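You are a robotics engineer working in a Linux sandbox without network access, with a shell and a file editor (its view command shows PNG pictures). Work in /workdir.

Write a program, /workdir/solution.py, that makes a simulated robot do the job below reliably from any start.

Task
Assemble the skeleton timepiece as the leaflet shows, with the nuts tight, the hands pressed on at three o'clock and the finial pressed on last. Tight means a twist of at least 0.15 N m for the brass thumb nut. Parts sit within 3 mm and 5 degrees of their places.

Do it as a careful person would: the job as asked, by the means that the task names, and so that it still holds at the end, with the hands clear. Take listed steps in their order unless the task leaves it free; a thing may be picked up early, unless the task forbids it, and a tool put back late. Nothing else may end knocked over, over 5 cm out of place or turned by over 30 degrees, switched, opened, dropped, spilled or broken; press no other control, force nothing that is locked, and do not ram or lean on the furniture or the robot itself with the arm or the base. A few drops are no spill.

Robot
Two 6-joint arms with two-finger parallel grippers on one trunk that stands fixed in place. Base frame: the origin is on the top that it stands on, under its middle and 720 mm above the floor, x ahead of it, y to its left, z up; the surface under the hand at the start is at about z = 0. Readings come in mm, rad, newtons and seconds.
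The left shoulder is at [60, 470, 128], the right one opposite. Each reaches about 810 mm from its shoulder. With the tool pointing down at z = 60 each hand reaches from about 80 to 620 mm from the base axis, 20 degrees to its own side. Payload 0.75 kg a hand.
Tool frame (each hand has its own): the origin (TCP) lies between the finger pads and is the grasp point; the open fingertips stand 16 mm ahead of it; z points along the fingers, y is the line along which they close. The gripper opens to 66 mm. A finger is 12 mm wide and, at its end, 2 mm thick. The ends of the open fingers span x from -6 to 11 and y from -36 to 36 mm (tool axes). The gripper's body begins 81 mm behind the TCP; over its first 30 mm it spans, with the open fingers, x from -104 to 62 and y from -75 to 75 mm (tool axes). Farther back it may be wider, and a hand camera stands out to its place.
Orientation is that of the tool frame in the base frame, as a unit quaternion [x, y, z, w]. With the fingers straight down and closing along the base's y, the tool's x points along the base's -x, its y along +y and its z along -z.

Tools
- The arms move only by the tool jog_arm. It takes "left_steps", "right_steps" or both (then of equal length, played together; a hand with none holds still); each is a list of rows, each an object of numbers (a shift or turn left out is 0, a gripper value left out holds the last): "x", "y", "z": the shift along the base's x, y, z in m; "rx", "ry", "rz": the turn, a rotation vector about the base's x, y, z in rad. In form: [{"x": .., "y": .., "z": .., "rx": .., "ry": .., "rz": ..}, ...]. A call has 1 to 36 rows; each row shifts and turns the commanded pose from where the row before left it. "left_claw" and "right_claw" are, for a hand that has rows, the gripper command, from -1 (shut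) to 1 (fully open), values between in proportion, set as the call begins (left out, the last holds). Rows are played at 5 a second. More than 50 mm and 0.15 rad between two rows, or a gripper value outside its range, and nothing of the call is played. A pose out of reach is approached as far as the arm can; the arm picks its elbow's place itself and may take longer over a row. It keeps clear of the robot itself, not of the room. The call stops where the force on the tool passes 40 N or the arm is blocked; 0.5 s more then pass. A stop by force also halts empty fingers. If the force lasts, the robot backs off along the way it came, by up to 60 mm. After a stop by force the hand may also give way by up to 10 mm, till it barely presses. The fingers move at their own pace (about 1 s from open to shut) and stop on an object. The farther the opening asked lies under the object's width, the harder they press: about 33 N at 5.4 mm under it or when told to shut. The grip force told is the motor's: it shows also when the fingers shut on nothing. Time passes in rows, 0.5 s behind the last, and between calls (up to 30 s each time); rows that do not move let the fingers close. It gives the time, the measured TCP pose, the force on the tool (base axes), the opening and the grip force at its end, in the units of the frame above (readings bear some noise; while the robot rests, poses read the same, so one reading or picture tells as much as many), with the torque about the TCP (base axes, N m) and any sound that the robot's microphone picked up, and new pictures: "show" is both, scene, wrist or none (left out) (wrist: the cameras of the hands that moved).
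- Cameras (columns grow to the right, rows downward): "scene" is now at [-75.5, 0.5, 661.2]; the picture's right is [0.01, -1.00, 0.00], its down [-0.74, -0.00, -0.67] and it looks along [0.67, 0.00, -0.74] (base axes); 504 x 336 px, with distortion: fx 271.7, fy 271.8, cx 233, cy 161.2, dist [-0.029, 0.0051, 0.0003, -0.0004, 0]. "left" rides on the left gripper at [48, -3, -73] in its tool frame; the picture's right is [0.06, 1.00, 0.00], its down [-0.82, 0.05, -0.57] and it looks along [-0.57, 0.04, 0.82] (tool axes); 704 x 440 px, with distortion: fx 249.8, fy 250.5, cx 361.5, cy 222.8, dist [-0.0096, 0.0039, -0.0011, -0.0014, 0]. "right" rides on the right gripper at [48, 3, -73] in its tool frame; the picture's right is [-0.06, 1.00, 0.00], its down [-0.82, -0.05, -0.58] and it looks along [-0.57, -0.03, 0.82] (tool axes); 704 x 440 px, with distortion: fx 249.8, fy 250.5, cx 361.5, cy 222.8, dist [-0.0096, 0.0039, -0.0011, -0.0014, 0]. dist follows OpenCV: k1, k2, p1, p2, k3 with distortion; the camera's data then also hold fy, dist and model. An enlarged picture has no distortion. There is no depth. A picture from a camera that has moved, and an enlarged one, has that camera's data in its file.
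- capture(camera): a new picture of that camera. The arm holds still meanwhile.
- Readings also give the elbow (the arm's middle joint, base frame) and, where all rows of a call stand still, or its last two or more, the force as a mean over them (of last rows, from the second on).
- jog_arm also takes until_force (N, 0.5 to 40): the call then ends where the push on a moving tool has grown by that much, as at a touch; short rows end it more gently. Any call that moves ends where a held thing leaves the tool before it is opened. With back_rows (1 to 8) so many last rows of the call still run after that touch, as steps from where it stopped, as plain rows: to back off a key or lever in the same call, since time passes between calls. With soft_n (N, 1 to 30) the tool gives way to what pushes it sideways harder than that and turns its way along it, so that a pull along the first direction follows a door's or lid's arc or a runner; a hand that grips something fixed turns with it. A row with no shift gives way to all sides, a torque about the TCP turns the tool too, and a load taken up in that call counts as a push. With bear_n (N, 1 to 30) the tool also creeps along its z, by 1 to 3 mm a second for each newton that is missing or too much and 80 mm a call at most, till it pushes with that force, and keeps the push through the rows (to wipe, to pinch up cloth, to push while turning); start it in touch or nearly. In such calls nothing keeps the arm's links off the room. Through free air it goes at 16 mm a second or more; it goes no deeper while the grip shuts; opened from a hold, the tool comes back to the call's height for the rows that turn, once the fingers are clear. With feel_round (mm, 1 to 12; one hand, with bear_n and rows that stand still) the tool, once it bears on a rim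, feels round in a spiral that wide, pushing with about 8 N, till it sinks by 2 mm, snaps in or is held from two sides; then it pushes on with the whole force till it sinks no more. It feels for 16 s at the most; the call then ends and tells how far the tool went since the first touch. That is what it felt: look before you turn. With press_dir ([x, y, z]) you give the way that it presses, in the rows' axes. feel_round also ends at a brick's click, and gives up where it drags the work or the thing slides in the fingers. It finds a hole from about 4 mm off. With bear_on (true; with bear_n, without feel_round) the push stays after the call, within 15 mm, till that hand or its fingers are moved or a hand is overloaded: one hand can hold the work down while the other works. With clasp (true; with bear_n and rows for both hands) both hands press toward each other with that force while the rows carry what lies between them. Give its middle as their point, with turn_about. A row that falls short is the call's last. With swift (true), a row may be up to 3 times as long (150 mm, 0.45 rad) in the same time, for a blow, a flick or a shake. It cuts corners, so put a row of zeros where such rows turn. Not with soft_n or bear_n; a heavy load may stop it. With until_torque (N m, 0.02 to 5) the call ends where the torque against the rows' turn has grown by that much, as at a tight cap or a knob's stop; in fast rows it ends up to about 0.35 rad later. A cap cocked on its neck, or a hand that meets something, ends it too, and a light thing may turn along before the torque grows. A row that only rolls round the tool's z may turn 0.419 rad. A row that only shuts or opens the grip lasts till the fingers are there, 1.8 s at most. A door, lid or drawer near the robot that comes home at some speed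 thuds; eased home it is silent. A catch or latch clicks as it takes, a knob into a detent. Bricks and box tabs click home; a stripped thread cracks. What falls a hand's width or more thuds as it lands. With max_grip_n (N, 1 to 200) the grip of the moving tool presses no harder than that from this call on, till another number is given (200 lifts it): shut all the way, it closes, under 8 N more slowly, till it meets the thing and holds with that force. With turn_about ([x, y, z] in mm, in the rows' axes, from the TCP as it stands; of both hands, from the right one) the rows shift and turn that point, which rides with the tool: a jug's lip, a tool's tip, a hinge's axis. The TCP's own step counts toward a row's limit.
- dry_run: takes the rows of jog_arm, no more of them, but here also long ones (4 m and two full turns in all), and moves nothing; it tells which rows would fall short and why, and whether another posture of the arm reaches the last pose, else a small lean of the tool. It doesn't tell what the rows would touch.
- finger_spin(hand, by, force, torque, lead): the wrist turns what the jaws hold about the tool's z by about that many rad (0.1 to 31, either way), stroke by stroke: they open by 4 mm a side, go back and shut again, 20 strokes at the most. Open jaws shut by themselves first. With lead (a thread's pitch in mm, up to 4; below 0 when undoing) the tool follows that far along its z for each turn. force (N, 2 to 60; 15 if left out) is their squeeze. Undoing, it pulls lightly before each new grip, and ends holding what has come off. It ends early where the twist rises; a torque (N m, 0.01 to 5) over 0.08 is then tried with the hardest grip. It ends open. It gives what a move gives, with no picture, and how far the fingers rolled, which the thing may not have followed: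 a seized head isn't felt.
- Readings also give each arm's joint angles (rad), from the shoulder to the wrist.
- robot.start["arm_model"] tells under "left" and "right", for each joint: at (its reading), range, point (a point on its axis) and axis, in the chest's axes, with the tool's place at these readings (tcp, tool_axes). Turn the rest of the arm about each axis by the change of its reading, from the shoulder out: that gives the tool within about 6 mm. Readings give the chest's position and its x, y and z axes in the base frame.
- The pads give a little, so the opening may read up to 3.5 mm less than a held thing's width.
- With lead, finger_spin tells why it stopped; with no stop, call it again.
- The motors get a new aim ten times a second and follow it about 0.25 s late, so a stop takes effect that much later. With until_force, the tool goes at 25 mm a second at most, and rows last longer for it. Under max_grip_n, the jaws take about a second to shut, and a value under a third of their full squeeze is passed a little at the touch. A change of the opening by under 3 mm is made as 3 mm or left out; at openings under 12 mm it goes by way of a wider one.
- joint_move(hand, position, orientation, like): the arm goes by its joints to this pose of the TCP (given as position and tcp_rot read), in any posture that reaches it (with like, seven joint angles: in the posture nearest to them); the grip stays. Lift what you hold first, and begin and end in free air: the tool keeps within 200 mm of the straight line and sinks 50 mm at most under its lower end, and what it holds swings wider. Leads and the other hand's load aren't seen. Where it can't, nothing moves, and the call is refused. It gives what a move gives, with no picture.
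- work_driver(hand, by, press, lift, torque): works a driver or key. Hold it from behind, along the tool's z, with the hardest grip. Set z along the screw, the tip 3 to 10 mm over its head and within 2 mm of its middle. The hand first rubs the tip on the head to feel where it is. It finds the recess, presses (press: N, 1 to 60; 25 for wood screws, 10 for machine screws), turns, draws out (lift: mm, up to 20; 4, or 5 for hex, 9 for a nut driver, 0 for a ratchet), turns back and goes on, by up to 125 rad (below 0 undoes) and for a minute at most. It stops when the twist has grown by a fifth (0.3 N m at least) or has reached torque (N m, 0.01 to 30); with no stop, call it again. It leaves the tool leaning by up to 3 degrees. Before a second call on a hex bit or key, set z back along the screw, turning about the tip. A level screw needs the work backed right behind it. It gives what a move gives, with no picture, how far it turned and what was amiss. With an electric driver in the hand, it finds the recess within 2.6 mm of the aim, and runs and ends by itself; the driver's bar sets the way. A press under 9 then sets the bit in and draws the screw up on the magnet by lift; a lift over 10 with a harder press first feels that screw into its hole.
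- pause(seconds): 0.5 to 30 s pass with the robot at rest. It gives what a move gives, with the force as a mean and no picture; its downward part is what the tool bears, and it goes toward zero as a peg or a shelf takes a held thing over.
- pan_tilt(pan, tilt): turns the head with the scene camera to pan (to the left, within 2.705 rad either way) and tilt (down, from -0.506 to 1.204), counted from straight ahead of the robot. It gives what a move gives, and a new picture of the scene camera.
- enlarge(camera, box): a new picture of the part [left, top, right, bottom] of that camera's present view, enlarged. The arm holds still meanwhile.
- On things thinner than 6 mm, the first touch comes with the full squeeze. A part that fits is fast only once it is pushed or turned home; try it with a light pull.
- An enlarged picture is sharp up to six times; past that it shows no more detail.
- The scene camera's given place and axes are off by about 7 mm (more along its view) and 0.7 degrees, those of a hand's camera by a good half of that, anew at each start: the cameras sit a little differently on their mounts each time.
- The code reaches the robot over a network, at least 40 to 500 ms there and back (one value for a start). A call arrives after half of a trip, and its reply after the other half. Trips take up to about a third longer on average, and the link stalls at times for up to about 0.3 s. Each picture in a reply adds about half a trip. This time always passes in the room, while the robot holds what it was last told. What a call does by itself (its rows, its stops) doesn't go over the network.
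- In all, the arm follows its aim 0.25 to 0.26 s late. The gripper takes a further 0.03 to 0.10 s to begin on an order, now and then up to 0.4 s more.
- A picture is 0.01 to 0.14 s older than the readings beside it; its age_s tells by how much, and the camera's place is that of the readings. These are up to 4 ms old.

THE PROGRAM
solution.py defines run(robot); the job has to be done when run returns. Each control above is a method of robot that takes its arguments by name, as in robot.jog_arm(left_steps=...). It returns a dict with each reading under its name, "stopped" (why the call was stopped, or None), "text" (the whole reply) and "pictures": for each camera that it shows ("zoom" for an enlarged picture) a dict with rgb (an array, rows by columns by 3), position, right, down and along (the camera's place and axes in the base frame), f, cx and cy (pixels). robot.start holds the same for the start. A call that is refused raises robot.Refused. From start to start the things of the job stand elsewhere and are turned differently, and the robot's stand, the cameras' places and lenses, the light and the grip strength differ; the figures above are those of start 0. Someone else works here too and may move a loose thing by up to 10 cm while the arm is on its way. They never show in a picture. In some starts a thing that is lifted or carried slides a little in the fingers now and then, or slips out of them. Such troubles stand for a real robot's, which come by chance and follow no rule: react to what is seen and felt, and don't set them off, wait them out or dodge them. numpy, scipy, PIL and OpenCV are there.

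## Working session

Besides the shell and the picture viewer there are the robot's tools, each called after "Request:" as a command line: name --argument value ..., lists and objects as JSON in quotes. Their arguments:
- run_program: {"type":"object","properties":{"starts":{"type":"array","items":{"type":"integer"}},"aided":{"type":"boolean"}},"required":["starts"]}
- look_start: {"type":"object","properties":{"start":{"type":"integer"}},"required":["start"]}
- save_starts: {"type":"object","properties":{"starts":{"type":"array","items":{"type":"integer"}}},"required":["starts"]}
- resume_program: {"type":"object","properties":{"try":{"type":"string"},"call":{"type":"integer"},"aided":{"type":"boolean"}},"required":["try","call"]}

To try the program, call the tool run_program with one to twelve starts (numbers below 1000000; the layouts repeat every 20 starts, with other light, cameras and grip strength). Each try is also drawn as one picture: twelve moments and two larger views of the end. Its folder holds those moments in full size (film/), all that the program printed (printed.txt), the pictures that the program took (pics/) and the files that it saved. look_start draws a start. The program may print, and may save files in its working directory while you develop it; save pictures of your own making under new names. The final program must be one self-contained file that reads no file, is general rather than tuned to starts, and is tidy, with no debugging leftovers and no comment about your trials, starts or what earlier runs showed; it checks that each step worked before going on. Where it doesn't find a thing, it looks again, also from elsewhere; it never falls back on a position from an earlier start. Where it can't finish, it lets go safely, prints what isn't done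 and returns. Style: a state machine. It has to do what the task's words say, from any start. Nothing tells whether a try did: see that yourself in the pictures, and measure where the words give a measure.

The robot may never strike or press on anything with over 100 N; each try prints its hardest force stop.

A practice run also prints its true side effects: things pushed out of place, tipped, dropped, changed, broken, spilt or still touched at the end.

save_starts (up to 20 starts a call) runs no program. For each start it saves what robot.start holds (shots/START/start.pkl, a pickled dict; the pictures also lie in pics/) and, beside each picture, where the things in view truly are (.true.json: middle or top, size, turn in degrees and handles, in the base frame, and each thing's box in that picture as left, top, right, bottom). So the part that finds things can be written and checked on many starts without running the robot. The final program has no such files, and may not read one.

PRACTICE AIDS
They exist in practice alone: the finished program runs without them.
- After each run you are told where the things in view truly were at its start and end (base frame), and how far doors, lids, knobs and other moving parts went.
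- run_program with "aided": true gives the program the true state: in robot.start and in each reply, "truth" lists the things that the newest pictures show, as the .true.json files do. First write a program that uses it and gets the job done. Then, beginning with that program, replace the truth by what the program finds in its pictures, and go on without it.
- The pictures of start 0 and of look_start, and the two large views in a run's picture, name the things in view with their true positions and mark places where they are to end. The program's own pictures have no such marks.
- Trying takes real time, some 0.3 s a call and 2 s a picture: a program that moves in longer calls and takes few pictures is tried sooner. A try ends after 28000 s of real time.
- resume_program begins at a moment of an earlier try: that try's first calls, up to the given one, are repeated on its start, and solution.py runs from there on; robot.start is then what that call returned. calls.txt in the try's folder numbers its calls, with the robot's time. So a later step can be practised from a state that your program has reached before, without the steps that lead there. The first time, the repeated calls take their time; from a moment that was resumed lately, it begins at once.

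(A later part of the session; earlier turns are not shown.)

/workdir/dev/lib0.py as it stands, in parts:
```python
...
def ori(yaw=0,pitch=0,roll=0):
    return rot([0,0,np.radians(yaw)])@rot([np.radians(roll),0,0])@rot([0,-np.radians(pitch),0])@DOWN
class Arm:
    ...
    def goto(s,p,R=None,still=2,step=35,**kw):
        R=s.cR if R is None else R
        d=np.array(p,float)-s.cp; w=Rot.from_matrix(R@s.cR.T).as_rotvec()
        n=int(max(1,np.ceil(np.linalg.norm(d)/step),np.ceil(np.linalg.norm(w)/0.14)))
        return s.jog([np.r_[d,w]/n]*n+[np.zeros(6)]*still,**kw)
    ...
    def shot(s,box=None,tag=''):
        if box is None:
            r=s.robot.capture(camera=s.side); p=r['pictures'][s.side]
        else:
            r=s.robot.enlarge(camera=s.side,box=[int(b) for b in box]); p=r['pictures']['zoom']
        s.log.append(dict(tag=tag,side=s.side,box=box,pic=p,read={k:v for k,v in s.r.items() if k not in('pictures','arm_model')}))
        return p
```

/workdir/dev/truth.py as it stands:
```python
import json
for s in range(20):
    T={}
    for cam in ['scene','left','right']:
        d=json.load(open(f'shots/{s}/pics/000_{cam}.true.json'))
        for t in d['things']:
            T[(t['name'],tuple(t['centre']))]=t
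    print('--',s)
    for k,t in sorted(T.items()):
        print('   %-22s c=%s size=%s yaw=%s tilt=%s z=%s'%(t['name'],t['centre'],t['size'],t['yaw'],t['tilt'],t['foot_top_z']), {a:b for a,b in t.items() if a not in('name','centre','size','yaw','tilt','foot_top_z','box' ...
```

```bash
cd /workdir; cat >> dev/lib0.py <<'E'
CAM={'left':(np.array([48,-3,-73.]),),'right':(np.array([48,3,-73.]),)}
def proj(pic,P):
    P=np.atleast_2d(P)-pic['position']
    x,y,z=P@pic['right'],P@pic['down'],P@pic['along']
    return np.c_[pic['f']*x/z+pic['cx'],pic.get('fy',pic['f'])*y/z+pic['cy']]
def boxat(uv,zoom):
    w=704/zoom; h=440/zoom
    x=np.clip(uv[0]-w/2,0,704-w); y=np.clip(uv[1]-h/2,0,440-h)
    return [int(x),int(y),int(x)+int(w),int(y)+int(h)]
def look(A,P,yaw,pitch,dist,zoom,tag,elev=15,full=False):
    """camera sees P at 'elev' deg from tool z"""
    R=ori(yaw,pitch)
    e=np.radians(elev)
    ray=R@np.array([-np.sin(e),0,np.cos(e)])
    cam=np.array(P,float)-dist*ray
    p=cam-R@CAM[A.side][0]
    A.goto(p,R,still=3,show='wrist')
    pic=A.r['pictures'][A.side]
    if full: A.log.append(dict(tag=tag+'_full',side=A.side,box=None,pic=pic,read={k:v for k,v in A.r.items() if k not in('pictures','arm_model')}))
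    return A.shot(boxat(proj(pic,P)[0],zoom),tag)
E
cat > solution.py <<'E'
import sys; sys.path.insert(0,'/workdir/dev')
from lib0 import *
def run(robot):
    log=[]
    L=Arm(robot,'left',log); R=Arm(robot,'right',log)
    R.goto([300,-330,250],ori())
    for nm,P in [('barrel',(544,378,29)),('center',(367,378,32)),('third',(466,286,32)),('fourth',(447,178,32)),('escape',(366,255,32)),('anchor',(331,197,32)),('pillar',(306,335,33))]:
        look(L,P,0,0,200,6,nm+'_top',elev=5)
        look(L,P,0,40,200,6,nm+'_side',elev=18)
    L.goto([300,330,250],ori())
    for nm,P in [('nut',(326,-260,17)),('dial',(404,-383,17)),('stem',(379,-190,35)),('bell',(481,-270,20)),('hour',(506,-158,15)),('finial',(520,-340,15)),('minute',(420,-290,15))]:
        look(R,P,0,0,170,6,nm+'_top',elev=5,full=True)
        look(R,P,0,40,180,6,nm+'_side',elev=18)
    pickle.dump(log,open('log.pkl','wb'))
E
cat > dev/mlog.py <<'E'
import pickle,sys,numpy as np,cv2
log=pickle.load(open(sys.argv[1],'rb'))
pat=sys.argv[2].split(',')
cols=int(sys.argv[3]); w=int(sys.argv[4])
ims=[]
for e in log:
    if any((p[:-1]==e['tag'][-len(p)+1:] if p.endswith('$') else p in e['tag']) for p in pat):
        im=e['pic']['rgb'][:,:,::-1].copy()
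        if len(sys.argv)>5: 
            c=int(sys.argv[5]); im=im[:440,352-c:352+c]
        im=cv2.resize(im,(w,int(w*440/im.shape[1])),interpolation=cv2.INTER_AREA)
        cv2.putText(im,e['tag'],(3,14),0,0.5,(0,255,255),1)
        ims.append(im)
while len(ims)%cols: ims.append(ims[0]*0)
cv2.imwrite('/workdir/view/m.png',np.vstack([np.hstack(ims[i:i+cols]) for i in range(0,len(ims),cols)]))
E
```

```text
(no output)
```

Request:
run_program --starts '[0]'

```text
start 0: the program ran to its end; ended at 78 s after 58 calls; force stops 0; side effects: none; picture: runs/007_start0/film.png
truly, at the start (base frame, mm): mainspring barrel middle [544.0, 378.0, 29.0], turned -170.0 degrees; center wheel middle [367.0, 378.0, 32.0], turned -173.0 degrees; third wheel middle [466.0, 286.0, 32.0], turned 130.0 degrees; fourth wheel middle [447.0, 178.0, 32.0], turned 26.0 degrees; escape wheel middle [366.0, 255.0, 32.0], turned -90.0 degrees; pallet anchor middle [331.0, 197.0, 32.0], turned -90.0 degrees; brass pillar middle [306.0, 335.0, 33.0], turned -90.0 degrees; brass pillar middle [221.0, 150.0, 33.0], turned 66.0 degrees; bridge bar middle [281.0, 0.0, 24.0], turned -90.0 degrees; clock face middle [404.0, -383.0, 17.0], turned -66.0 degrees; bell stem middle [379.0, -190.0, 35.0], turned -122.0 degrees; steel bell middle [481.0, -270.0, 20.0], turned -90.0 degrees; brass thumb nut middle [257.0, -182.0, 17.0], turned 125.0 degrees; brass thumb nut middle [326.0, -260.0, 17.0], turned -90.0 degrees; brass thumb nut middle [316.0, -375.0, 17.0], turned 177.0 degrees; short hour pointer middle [506.0, -158.0, 15.0], turned 28.0 degrees
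truly, at the end (base frame, mm): mainspring barrel middle [544.0, 378.0, 29.0], turned -170.0 degrees; center wheel middle [367.0, 378.0, 32.0], turned -173.0 degrees; third wheel middle [466.0, 286.0, 32.0], turned 130.0 degrees; fourth wheel middle [447.0, 178.0, 32.0], turned 26.0 degrees; escape wheel middle [366.0, 255.0, 32.0], turned -90.0 degrees; pallet anchor middle [331.0, 197.0, 32.0], turned -90.0 degrees; brass pillar middle [306.0, 335.0, 33.0], turned -90.0 degrees; brass pillar middle [221.0, 150.0, 33.0], turned 66.0 degrees; bridge bar middle [281.0, 0.0, 24.0], turned -90.0 degrees; clock face middle [404.0, -383.0, 17.0], turned -66.0 degrees; bell stem middle [379.0, -190.0, 35.0], turned -122.0 degrees; steel bell middle [481.0, -270.0, 20.0], turned -90.0 degrees; brass thumb nut middle [257.0, -182.0, 17.0], turned 125.0 degrees; brass thumb nut middle [326.0, -260.0, 17.0], turned -90.0 degrees; brass thumb nut middle [316.0, -375.0, 17.0], turned 177.0 degrees; short hour pointer middle [506.0, -158.0, 15.0], turned 28.0 degrees
```

```bash
cd /workdir; python3 dev/mlog.py runs/007_start0/log.pkl '_top$,_side$' 4 440 260; python3 -c "
import cv2
im=cv2.imread('view/m.png'); h=im.shape[0]//7
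cv2.imwrite('view/m1.png',im[:4*h]); cv2.imwrite('view/m2.png',im[4*h:])"
```

```text
(no output)
```

View /workdir/view/m1.png

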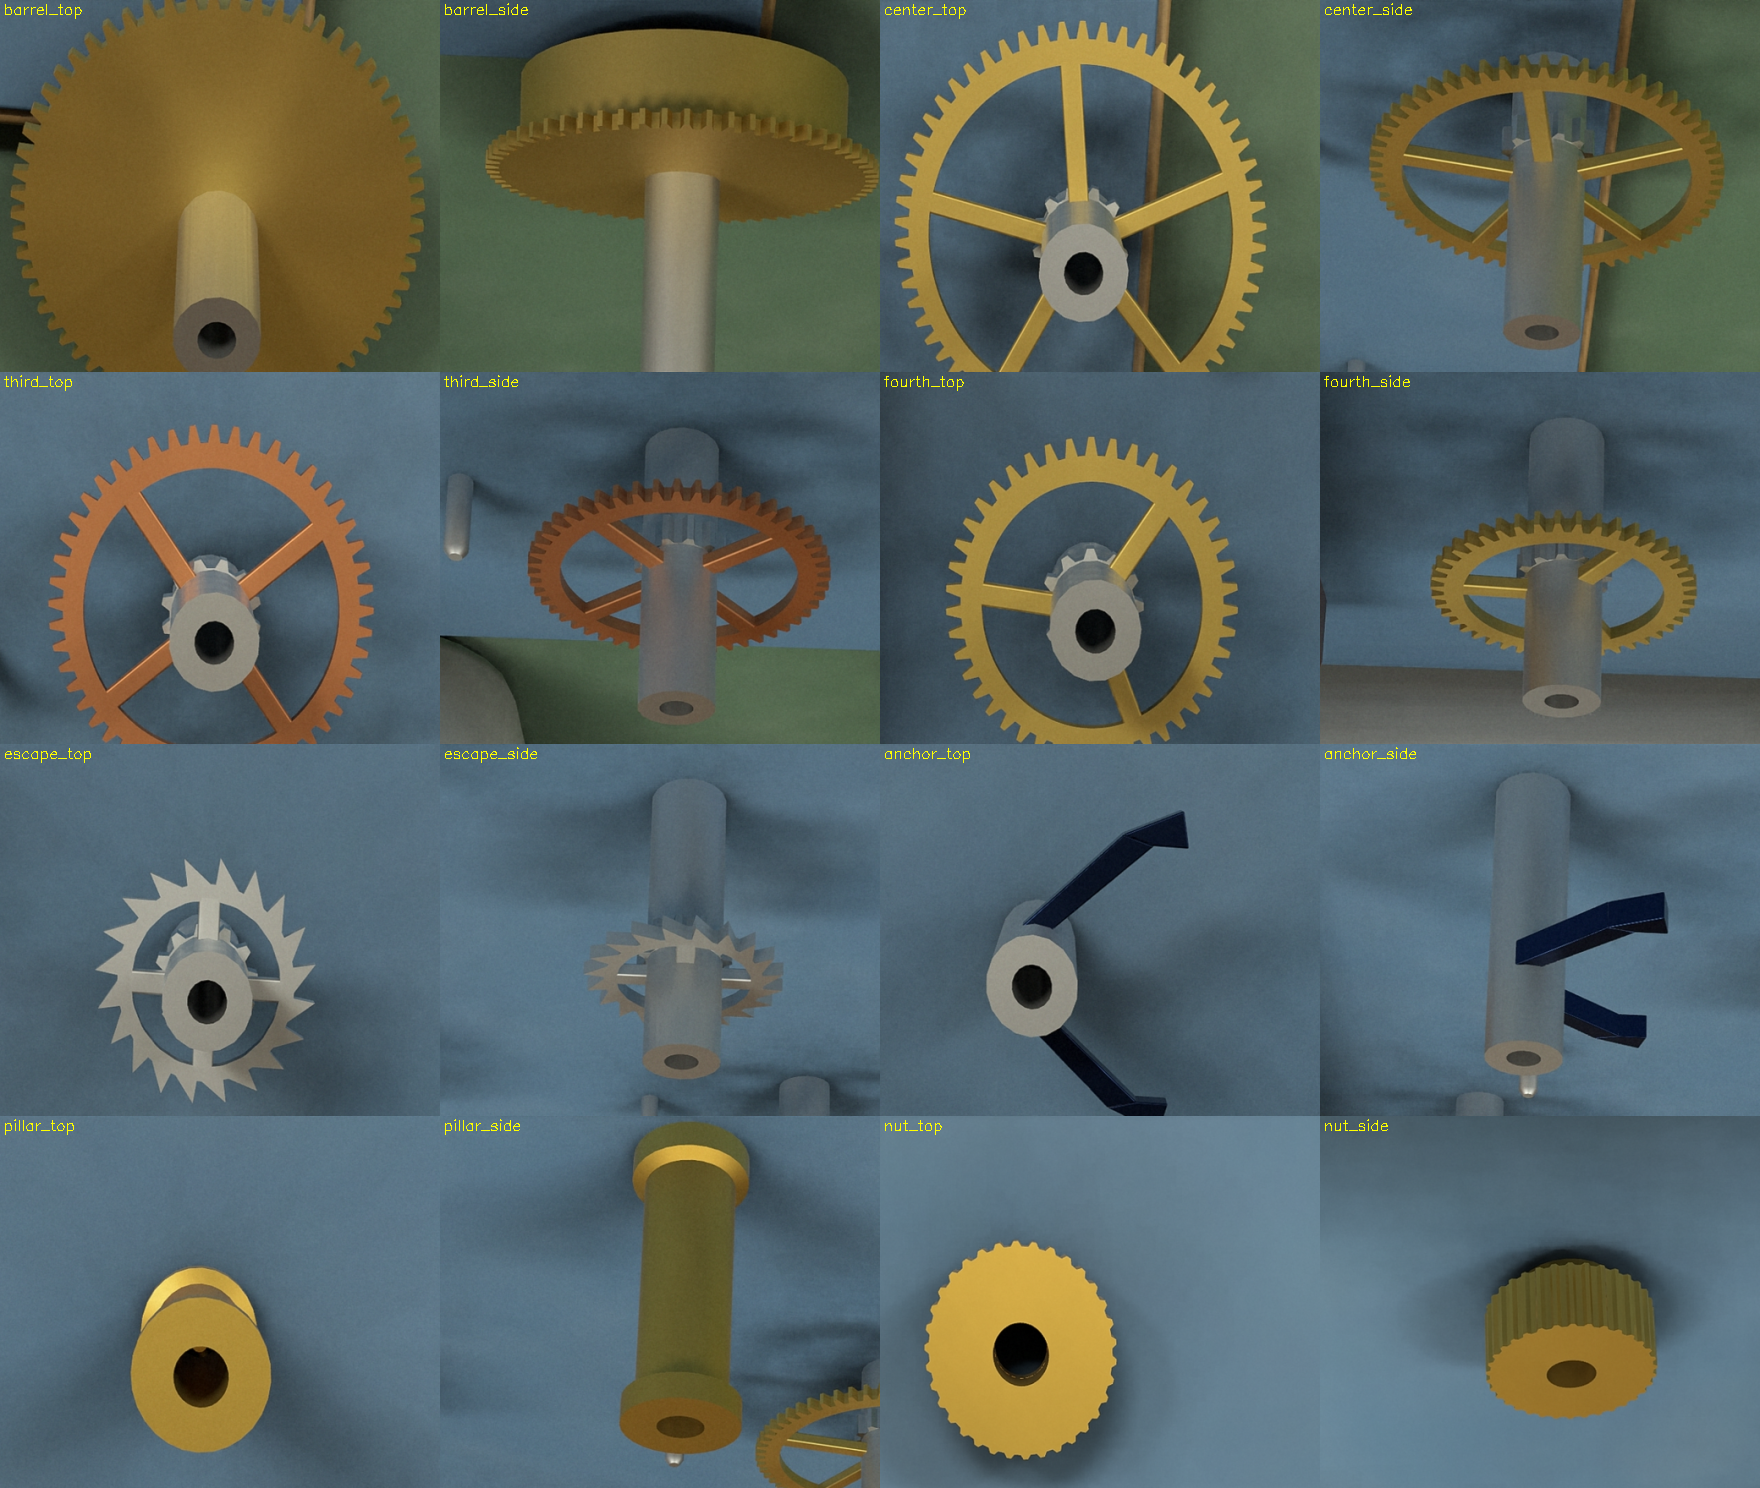

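View /workdir/view/m2.png

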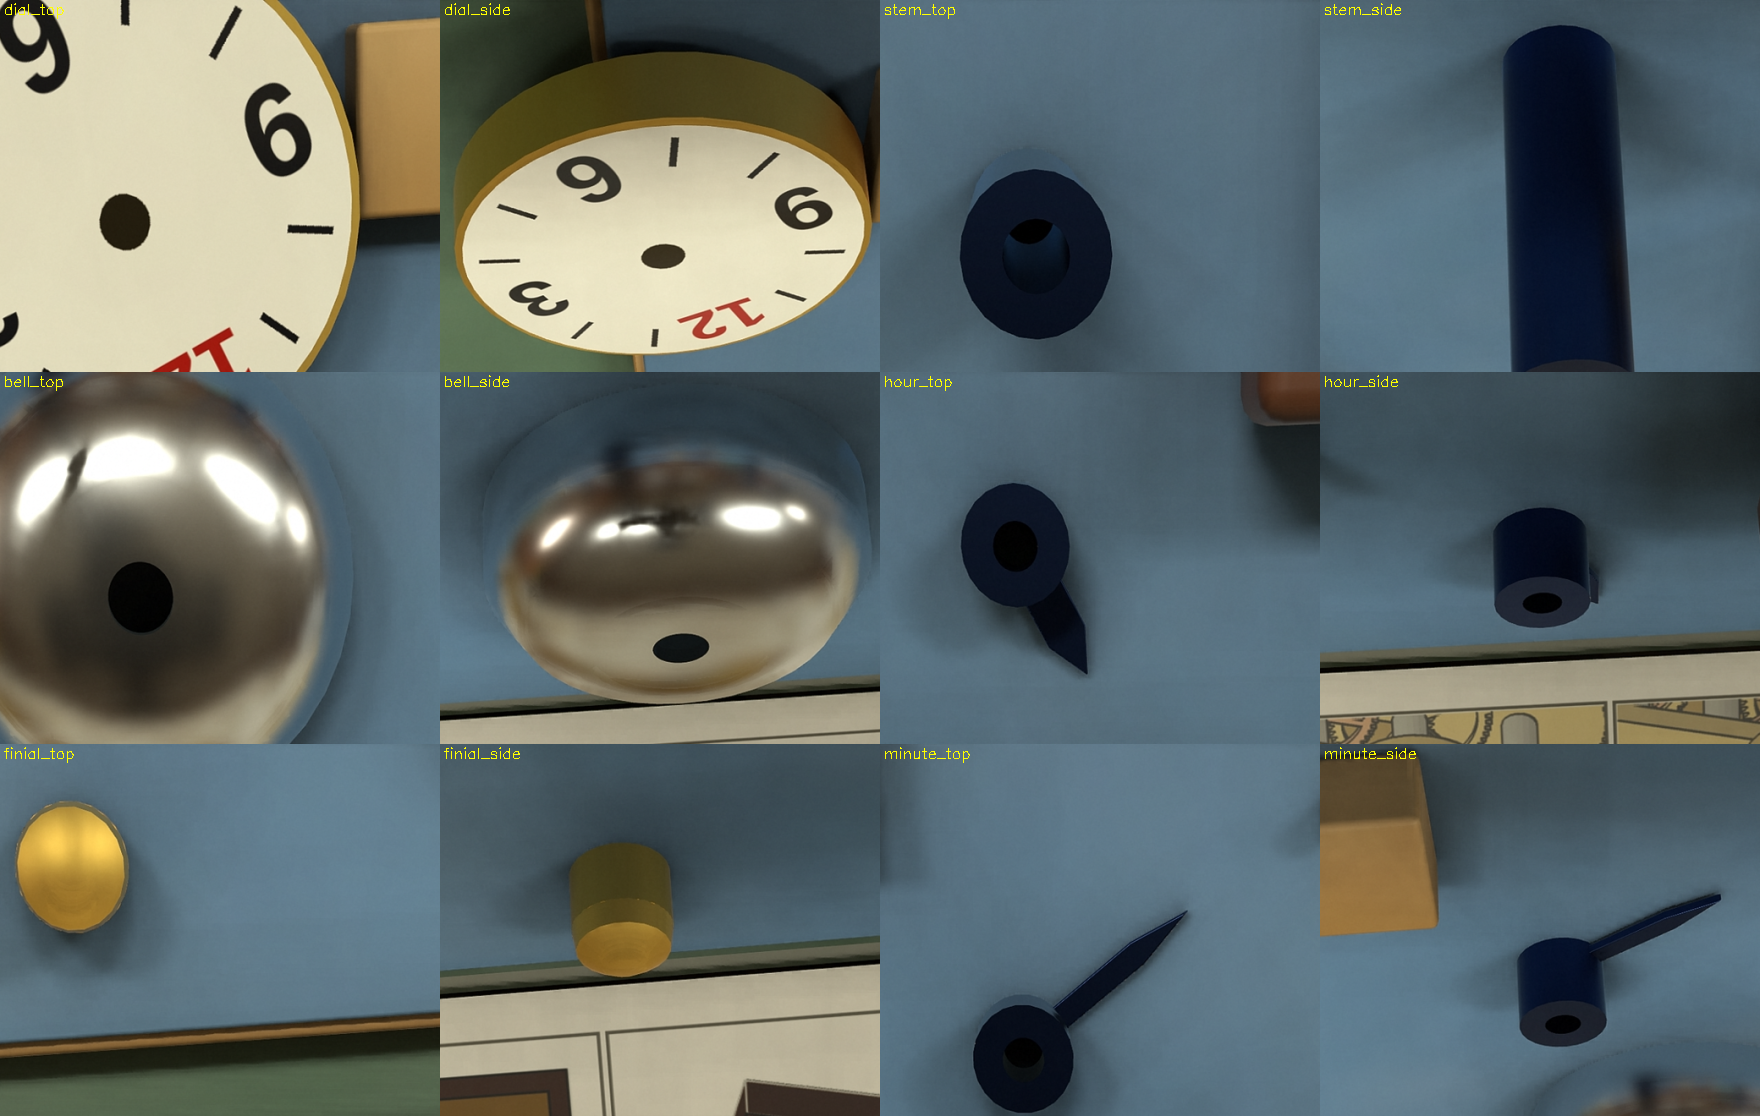

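```bash
cd /workdir
cat > solution.py <<'E'
import sys; sys.path.insert(0,'/workdir/dev')
from lib0 import *
def run(robot):
    log=[]
    L=Arm(robot,'left',log); R=Arm(robot,'right',log)
    rng=np.random.default_rng(0)
    for A,B,sg in ((L,R,1),(R,L,-1)):
        B.goto([250,-sg*380,280],ori())
        def view(p,yaw,pitch,roll,tag):
            A.goto(p,ori(yaw,pitch,roll),still=3,show='wrist')
            pic=A.r['pictures'][A.side]
            A.log.append(dict(tag=tag+'_full',side=A.side,box=None,pic=pic,read={k:v for k,v in A.r.items() if k not in('pictures','arm_model')}))
            uv=proj(pic,[[x,y,z] for x in(345,491) for y in (-136,136) for z in (10,30)]+[[401,30,126]])
            lo,hi=uv.min(0),uv.max(0)
            zoom=max(1.0,min(704/(hi[0]-lo[0]+30),440/(hi[1]-lo[1]+30)))
            A.shot(boxat((lo+hi)/2,zoom),tag+'_plate')
        k=0
        for p,yaw,pitch,roll in [((430,0,200),0,0,0),((440,sg*100,220),0,0,0),((440,-sg*80,200),0,0,0),((380,0,260),0,10,0),((300,0,200),0,40,0),((330,sg*130,190),-sg*30,25,0),
              ((420,sg*160,200),-sg*70,20,0),((420,sg*280,150),-sg*90,35,0),((420,sg*80,220),-sg*90,0,0),((450,0,220),sg*40,0,0),((450,sg*40,220),-sg*40,0,0),
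              ((320,sg*300,100),-sg*80,35,0),((500,sg*300,100),-sg*105,35,0),((250,sg*120,120),-sg*30,40,0),((430,0,200),0,0,0),((400,0,200),0,10,15),((400,0,200),0,10,-15),((430,0,200),0,0,0)]:
            view(p,yaw,pitch,roll,f'{A.side}{k}'); k+=1
        if sg==1:
            for y in (114,75,35,-5,-40,-75,-114):
                look(A,(401,y,70),0,50,190,3.5,f'pin{y}_side',elev=15)
            look(A,(465,-60,70),0,50,240,4,f'bellpin_side',elev=15)
            A.goto([400,0,250],ori())
            look(A,(281,0,28),0,0,220,2,f'bridge_top',elev=5)
            look(A,(281,30,28),0,0,170,6,f'bridge2_top',elev=5)
            look(A,(281,100,28),0,30,170,6,f'bridge3_top',elev=5)
            A.goto([400,0,250],ori())
    pickle.dump(log,open('log.pkl','wb'))
E

```

```text
(no output)
```

Request:
run_program --starts '[0]'

```text
start 0: the program ran to its end; ended at 132 s after 98 calls; force stops 0; side effects: none; picture: runs/008_start0/film.png
truly, at the start (base frame, mm): mainspring barrel middle [544.0, 378.0, 29.0], turned -170.0 degrees; center wheel middle [367.0, 378.0, 32.0], turned -173.0 degrees; third wheel middle [466.0, 286.0, 32.0], turned 130.0 degrees; fourth wheel middle [447.0, 178.0, 32.0], turned 26.0 degrees; escape wheel middle [366.0, 255.0, 32.0], turned -90.0 degrees; pallet anchor middle [331.0, 197.0, 32.0], turned -90.0 degrees; brass pillar middle [306.0, 335.0, 33.0], turned -90.0 degrees; brass pillar middle [221.0, 150.0, 33.0], turned 66.0 degrees; bridge bar middle [281.0, 0.0, 24.0], turned -90.0 degrees; clock face middle [404.0, -383.0, 17.0], turned -66.0 degrees; bell stem middle [379.0, -190.0, 35.0], turned -122.0 degrees; steel bell middle [481.0, -270.0, 20.0], turned -90.0 degrees; brass thumb nut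 middle [257.0, -182.0, 17.0], turned 125.0 degrees; brass thumb nut middle [326.0, -260.0, 17.0], turned -90.0 degrees; brass thumb nut middle [316.0, -375.0, 17.0], turned 177.0 degrees; short hour pointer middle [506.0, -158.0, 15.0], turned 28.0 degrees
truly, at the end (base frame, mm): mainspring barrel middle [544.0, 378.0, 29.0], turned -170.0 degrees; center wheel middle [367.0, 378.0, 32.0], turned -173.0 degrees; third wheel middle [466.0, 286.0, 32.0], turned 130.0 degrees; fourth wheel middle [447.0, 178.0, 32.0], turned 26.0 degrees; escape wheel middle [366.0, 255.0, 32.0], turned -90.0 degrees; pallet anchor middle [331.0, 197.0, 32.0], turned -90.0 degrees; brass pillar middle [306.0, 335.0, 33.0], turned -90.0 degrees; brass pillar middle [221.0, 150.0, 33.0], turned 66.0 degrees; bridge bar middle [281.0, 0.0, 24.0], turned -90.0 degrees; clock face middle [404.0, -383.0, 17.0], turned -66.0 degrees; bell stem middle [379.0, -190.0, 35.0], turned -122.0 degrees; steel bell middle [481.0, -270.0, 20.0], turned -90.0 degrees; brass thumb nut middle [257.0, -182.0, 17.0], turned 125.0 degrees; brass thumb nut middle [326.0, -260.0, 17.0], turned -90.0 degrees; brass thumb nut middle [316.0, -375.0, 17.0], turned 177.0 degrees; short hour pointer middle [506.0, -158.0, 15.0], turned 28.0 degrees
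```

```bash
cd /workdir; python3 dev/mlog.py runs/008_start0/log.pkl '_side$,_top$,left0_plate' 3 600
```

```text
(no output)
```

View /workdir/view/m.png

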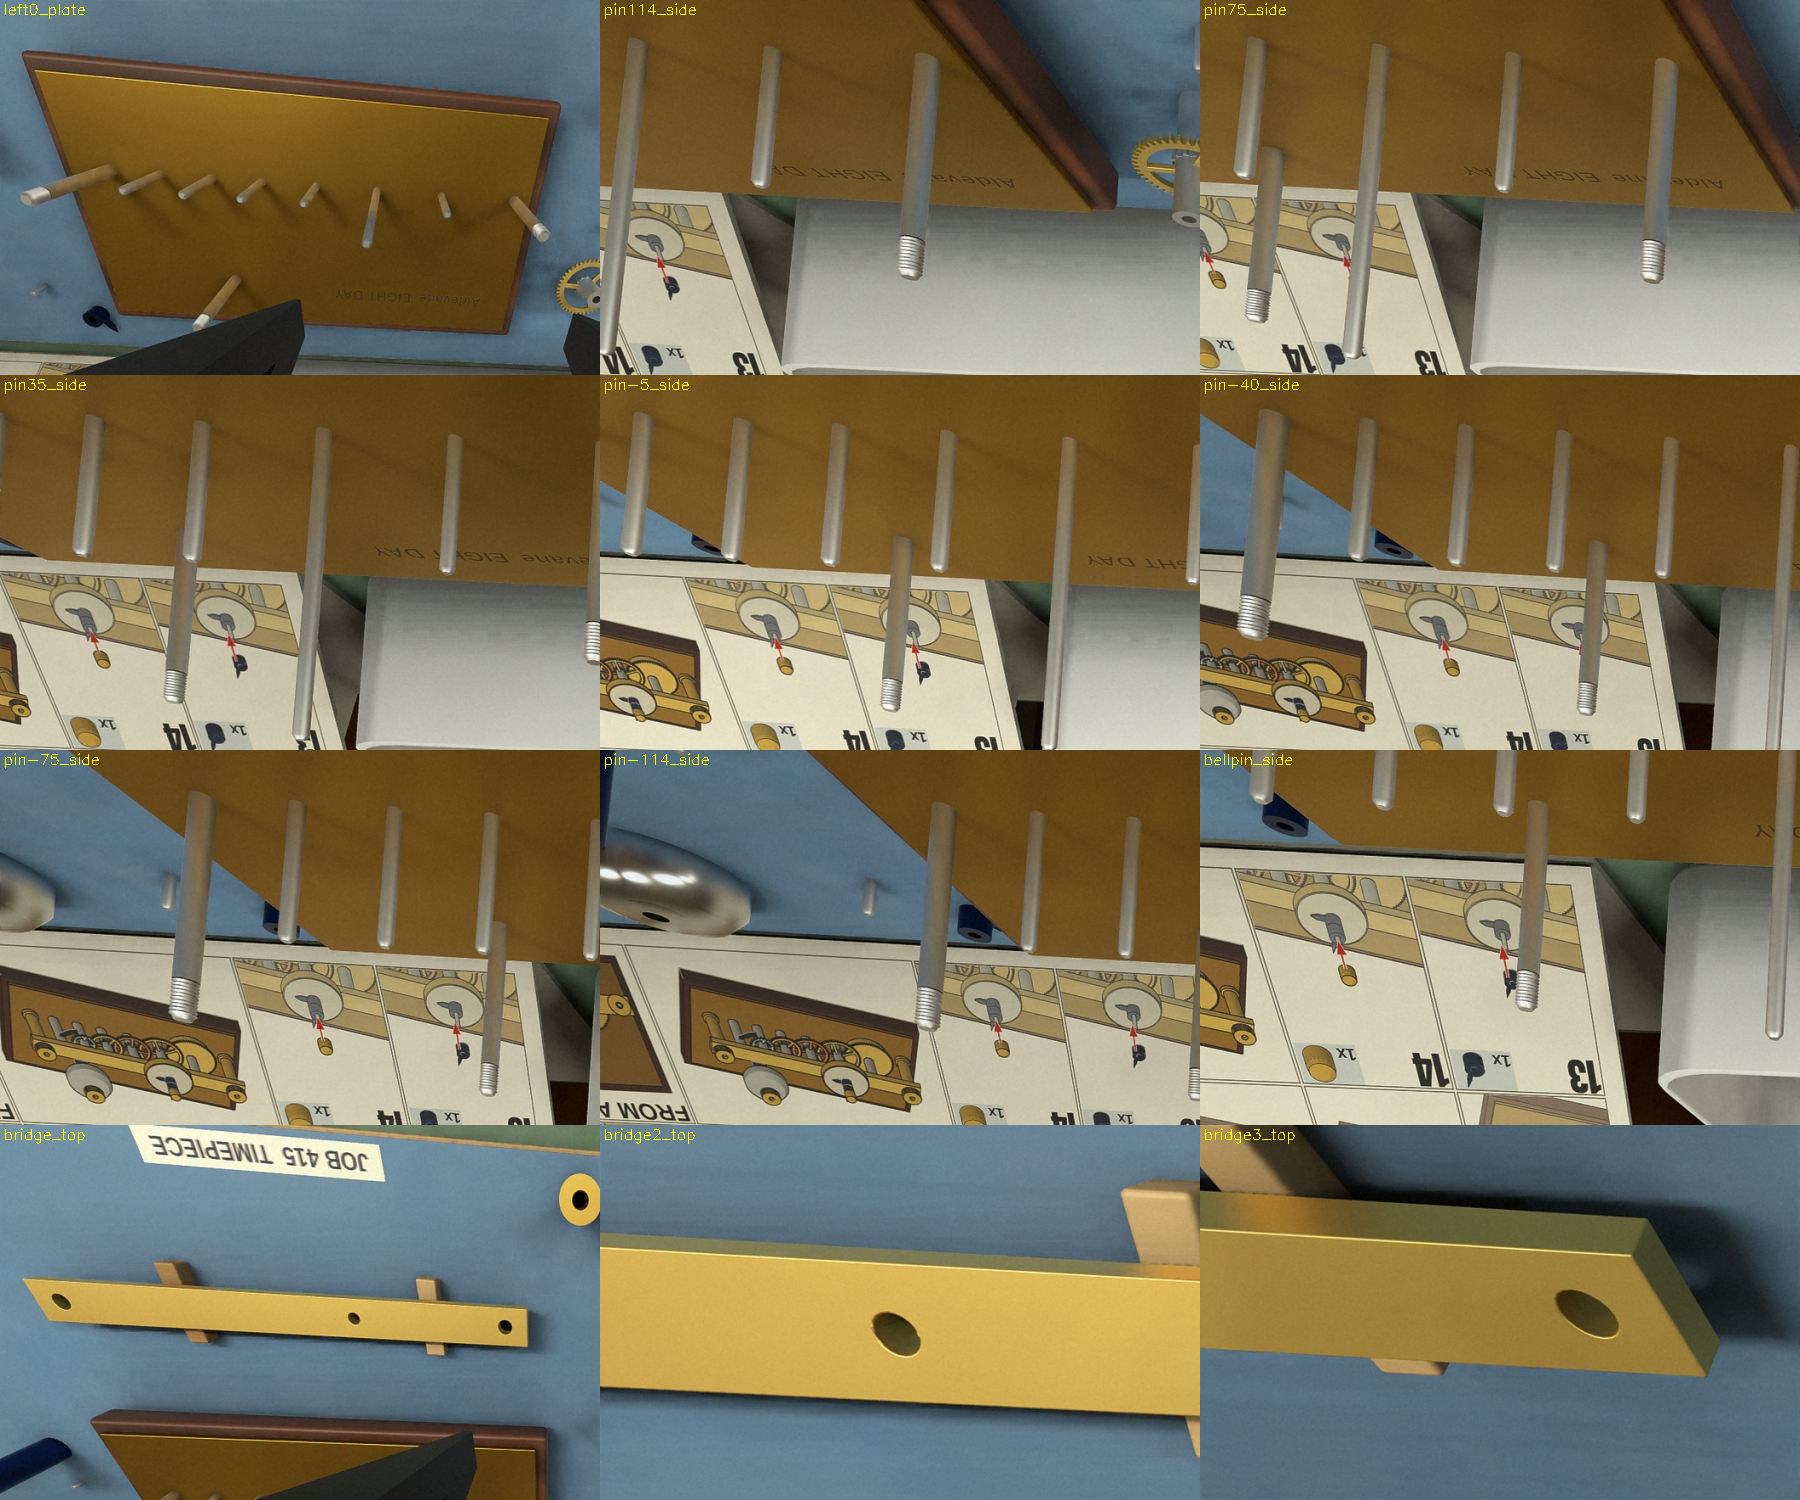

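```bash
cd /workdir
python3 dev/truth.py | awk '/^--/{s=$2} !/tilt=0 z=\[10/ && !/^--/ && !/bridge/ {print s,$0}' | cut -c1-150 | sed 's/size=\[[^]]*\]//' | grep -v "clock face\|barrel"
cat > dev/geo0.py <<'E'
import pickle,numpy as np,cv2
log=pickle.load(open('runs/008_start0/log.pkl','rb'))
e=[e for e in log if e['tag']=='left0_plate'][0]; p=e['pic']
s=704/600
def ray(u,v): return p['right']*(u*s-p['cx'])/p['f']+p['down']*(v*s-p['cy'])/p['f']+p['along']
K=np.array([[p['f'],0,p['cx']],[0,p['f'],p['cy']],[0,0,1]])
obj=np.array([[-67.5,-130,0],[-67.5,130,0],[67.5,130,0],[67.5,-130,0]])
img=np.array([(35,70),(548,118),(505,330),(120,312)])*s
ok,r,t=cv2.solvePnP(obj,img,K,None,flags=cv2.SOLVEPNP_IPPE)
R=cv2.Rodrigues(r)[0]; C=(-R.T@t).ravel(); print(C,p['position'])
for q in [(108,170),(160,174),(212,179),(262,182),(317,187),(376,191),(443,196),(515,201),(236,280)]:
    d=R.T@np.linalg.inv(K)@np.array([q[0]*s,q[1]*s,1]); print((C-d*C[2]/d[2]).round(1))
E
python3 dev/geo0.py
```

```text
1    center wheel           c=[380.0, 398.0, 22.0]  yaw=32.0 tilt=0 z=[0.0, 44.0] 
4    brass pillar           c=[254.0, 373.0, 8.0]  yaw=1.0 tilt=90 z=[-3.0, 20.0] 
5    brass pillar           c=[302.0, 422.0, 8.0]  yaw=-178.0 tilt=90 z=[-3.0, 20.0] 
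8    brass pillar           c=[223.0, 423.0, 8.0]  yaw=4.0 tilt=90 z=[-3.0, 20.0] 
9    steel bell             c=[439.0, -402.0, 17.0]  yaw=9.0 tilt=17 z=[-1.0, 35.0] 
10    brass thumb nut        c=[334.0, -418.0, 7.0]  yaw=-111.0 tilt=180 z=[0.0, 13.0] 
11    brass pillar           c=[248.0, 365.0, 8.0]  yaw=-172.0 tilt=90 z=[-3.0, 20.0] 
11    center wheel           c=[362.0, 350.0, 22.0]  yaw=-142.0 tilt=0 z=[0.0, 44.0] 
12    brass pillar           c=[293.0, 466.0, 8.0]  yaw=1.0 tilt=90 z=[-3.0, 20.0] 
12    brass thumb nut        c=[314.0, -353.0, 11.0]  yaw=-4.0 tilt=90 z=[-4.0, 26.0] 
13    center wheel           c=[377.0, 408.0, 20.0]  yaw=168.0 tilt=39 z=[-18.0, 59.0] 
14    center wheel           c=[351.0, 399.0, 22.0]  yaw=143.0 tilt=0 z=[0.0, 44.0] 
15    brass thumb nut        c=[313.0, -348.0, 10.0]  yaw=44.0 tilt=59 z=[-6.0, 27.0] 
15    third wheel            c=[540.0, 342.0, 22.0]  yaw=113.0 tilt=0 z=[0.0, 44.0] 
16    center wheel           c=[424.0, 402.0, 22.0]  yaw=0.0 tilt=0 z=[0.0, 44.0] 
16    escape wheel           c=[178.0, 173.0, 11.0]  yaw=-108.0 tilt=74 z=[-12.0, 34.0] 
17    brass pillar           c=[187.0, -19.0, 23.0]  yaw=-41.0 tilt=0 z=[0.0, 45.0] 
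17    brass pillar           c=[313.0, 422.0, 8.0]  yaw=179.0 tilt=90 z=[-3.0, 20.0] 
17    center wheel           c=[379.0, 426.0, 20.0]  yaw=128.0 tilt=40 z=[-17.0, 58.0] 
18    steel bell             c=[305.0, -403.0, 17.0]  yaw=82.0 tilt=16 z=[-1.0, 34.0] 
19    brass pillar           c=[322.0, 415.0, 8.0]  yaw=-2.0 tilt=90 z=[-3.0, 20.0] 
[-97.62358536  39.26676141 257.68892332] [345.3  53.  291.5]
[ -23.9 -109.7    0. ]
[-23.9 -82.8   0. ]
[-23.4 -55.5   0. ]
[-23.8 -28.3   0. ]
[-23.4   2.2   0. ]
[-23.6  36.    0. ]
[-23.7  75.5   0. ]
[-24.  119.3   0. ]
[ 38.7 -53.3   0. ]
```

```bash
cd /workdir; cat > dev/vis0.py <<'E'
import numpy as np, cv2, pickle
from scipy.spatial.transform import Rotation as Rot
from scipy.optimize import least_squares
def rot(v): return cv2.Rodrigues(np.asarray(v,float))[0]
class Pic:
    def __init__(s,p):
        s.rgb=p['rgb']; s.f=p['f']; s.fy=p.get('fy',p['f']); s.cx=p['cx']; s.cy=p['cy']; s.dist=p.get('dist')
        R=np.c_[p['right'],p['down'],p['along']]; u,_,v=np.linalg.svd(R); s.R0=u@v; s.C0=np.array(p['position'],float)
        s.R=s.R0.copy(); s.C=s.C0.copy()
        s.im=cv2.GaussianBlur(s.rgb.astype(np.float32),(0,0),0.7)
        s.h,s.w=s.rgb.shape[:2]
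    def pcam(s,X):
        x=X[...,0]/X[...,2]; y=X[...,1]/X[...,2]
        if s.dist is not None:
            k1,k2,p1,p2,k3=s.dist; r=x*x+y*y; k=1+k1*r+k2*r*r
            x,y=x*k+2*p1*x*y+p2*(r+2*x*x), y*k+p1*(r+2*y*y)+2*p2*x*y
        return np.stack([s.f*x+s.cx,s.fy*y+s.cy],-1)
    def proj(s,X,R=None,C=None):
        R=s.R if R is None else R; C=s.C if C is None else C
        return s.pcam((np.asarray(X,float)-C)@R)
    def search(s,uv,n,rad):
        t=np.c_[-n[:,1],n[:,0]]
        k=np.arange(-rad-1,rad+1.01,0.5)
        pr=0
        for o in (-1.2,0,1.2):
            P=(uv[:,None]+k[None,:,None]*n[:,None]+o*t[:,None]).astype(np.float32)
            pr=pr+cv2.remap(s.im,P[...,0],P[...,1],cv2.INTER_LINEAR,borderMode=cv2.BORDER_REPLICATE)/3
        g=np.linalg.norm(pr[:,2:]-pr[:,:-2],axis=2); k=k[1:-1]
        pk=(g[:,1:-1]>=g[:,:-2])&(g[:,1:-1]>=g[:,2:])
        sc=np.where(pk,g[:,1:-1]*np.exp(-0.5*(k[1:-1]/(rad*0.8))**2),0)
        j=sc.argmax(1)+1; i=np.arange(len(uv))
        a,b,c=g[i,j-1],g[i,j],g[i,j+1]
        off=k[j]+0.5*0.5*(a-c)/np.minimum(a-2*b+c,-1e-6)
        ok=(sc.max(1)>3)&(uv[:,0]>3)&(uv[:,0]<s.w-4)&(uv[:,1]>3)&(uv[:,1]<s.h-4)
        return off,ok
def line(a,b,step=4):
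    a,b=np.array(a,float),np.array(b,float); return a,b
def draw(pic,uv,sc=2,col=(0,255,0),im=None):
    if im is None: im=cv2.resize(pic.rgb[:,:,::-1],None,fx=sc,fy=sc,interpolation=cv2.INTER_CUBIC)
    for p in uv:
        if np.all(np.abs(p)<5000): cv2.circle(im,(int((p[0]+0.5)*sc-0.5+.5),int((p[1]+0.5)*sc-0.5+.5)),1,col,-1)
    return im
E
cat > dev/geo1.py <<'E'
import sys; sys.path.insert(0,'dev')
from vis0 import *
log=pickle.load(open('runs/008_start0/log.pkl','rb'))
ims=[]
for tag,pt in [('left5_plate',None),('left7_plate',None)]:
    e=[e for e in log if e['tag']==tag][0]; p=Pic(e['pic'])
    im=p.rgb[:,:,::-1].copy()
    X=[[418+a*72.5,b*135,z] for a in(-1,1) for b in(-1,1) for z in (10,22)]
    ims.append(draw(p,p.proj(X),1,im=im))
e=[e for e in log if e['tag']=='left0_plate'][0]; im=e['pic']['rgb'][:,:,::-1]
a=cv2.resize(im[100:188,590:678],None,fx=5,fy=5,interpolation=cv2.INTER_CUBIC)
e=[e for e in log if e['tag']=='pin114_side'][0]; im=e['pic']['rgb'][:440,:,::-1]
b=cv2.resize(im[120:340,320:640],None,fx=2,fy=2,interpolation=cv2.INTER_CUBIC)
top=np.hstack([i[:440] for i in ims]); bot=np.hstack([a,b]); bot=np.pad(bot,((0,0),(0,top.shape[1]-bot.shape[1]),(0,0)))
cv2.imwrite('view/m.png',np.vstack([top,bot]))
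E
python3 dev/geo1.py
```

```text
(no output)
```

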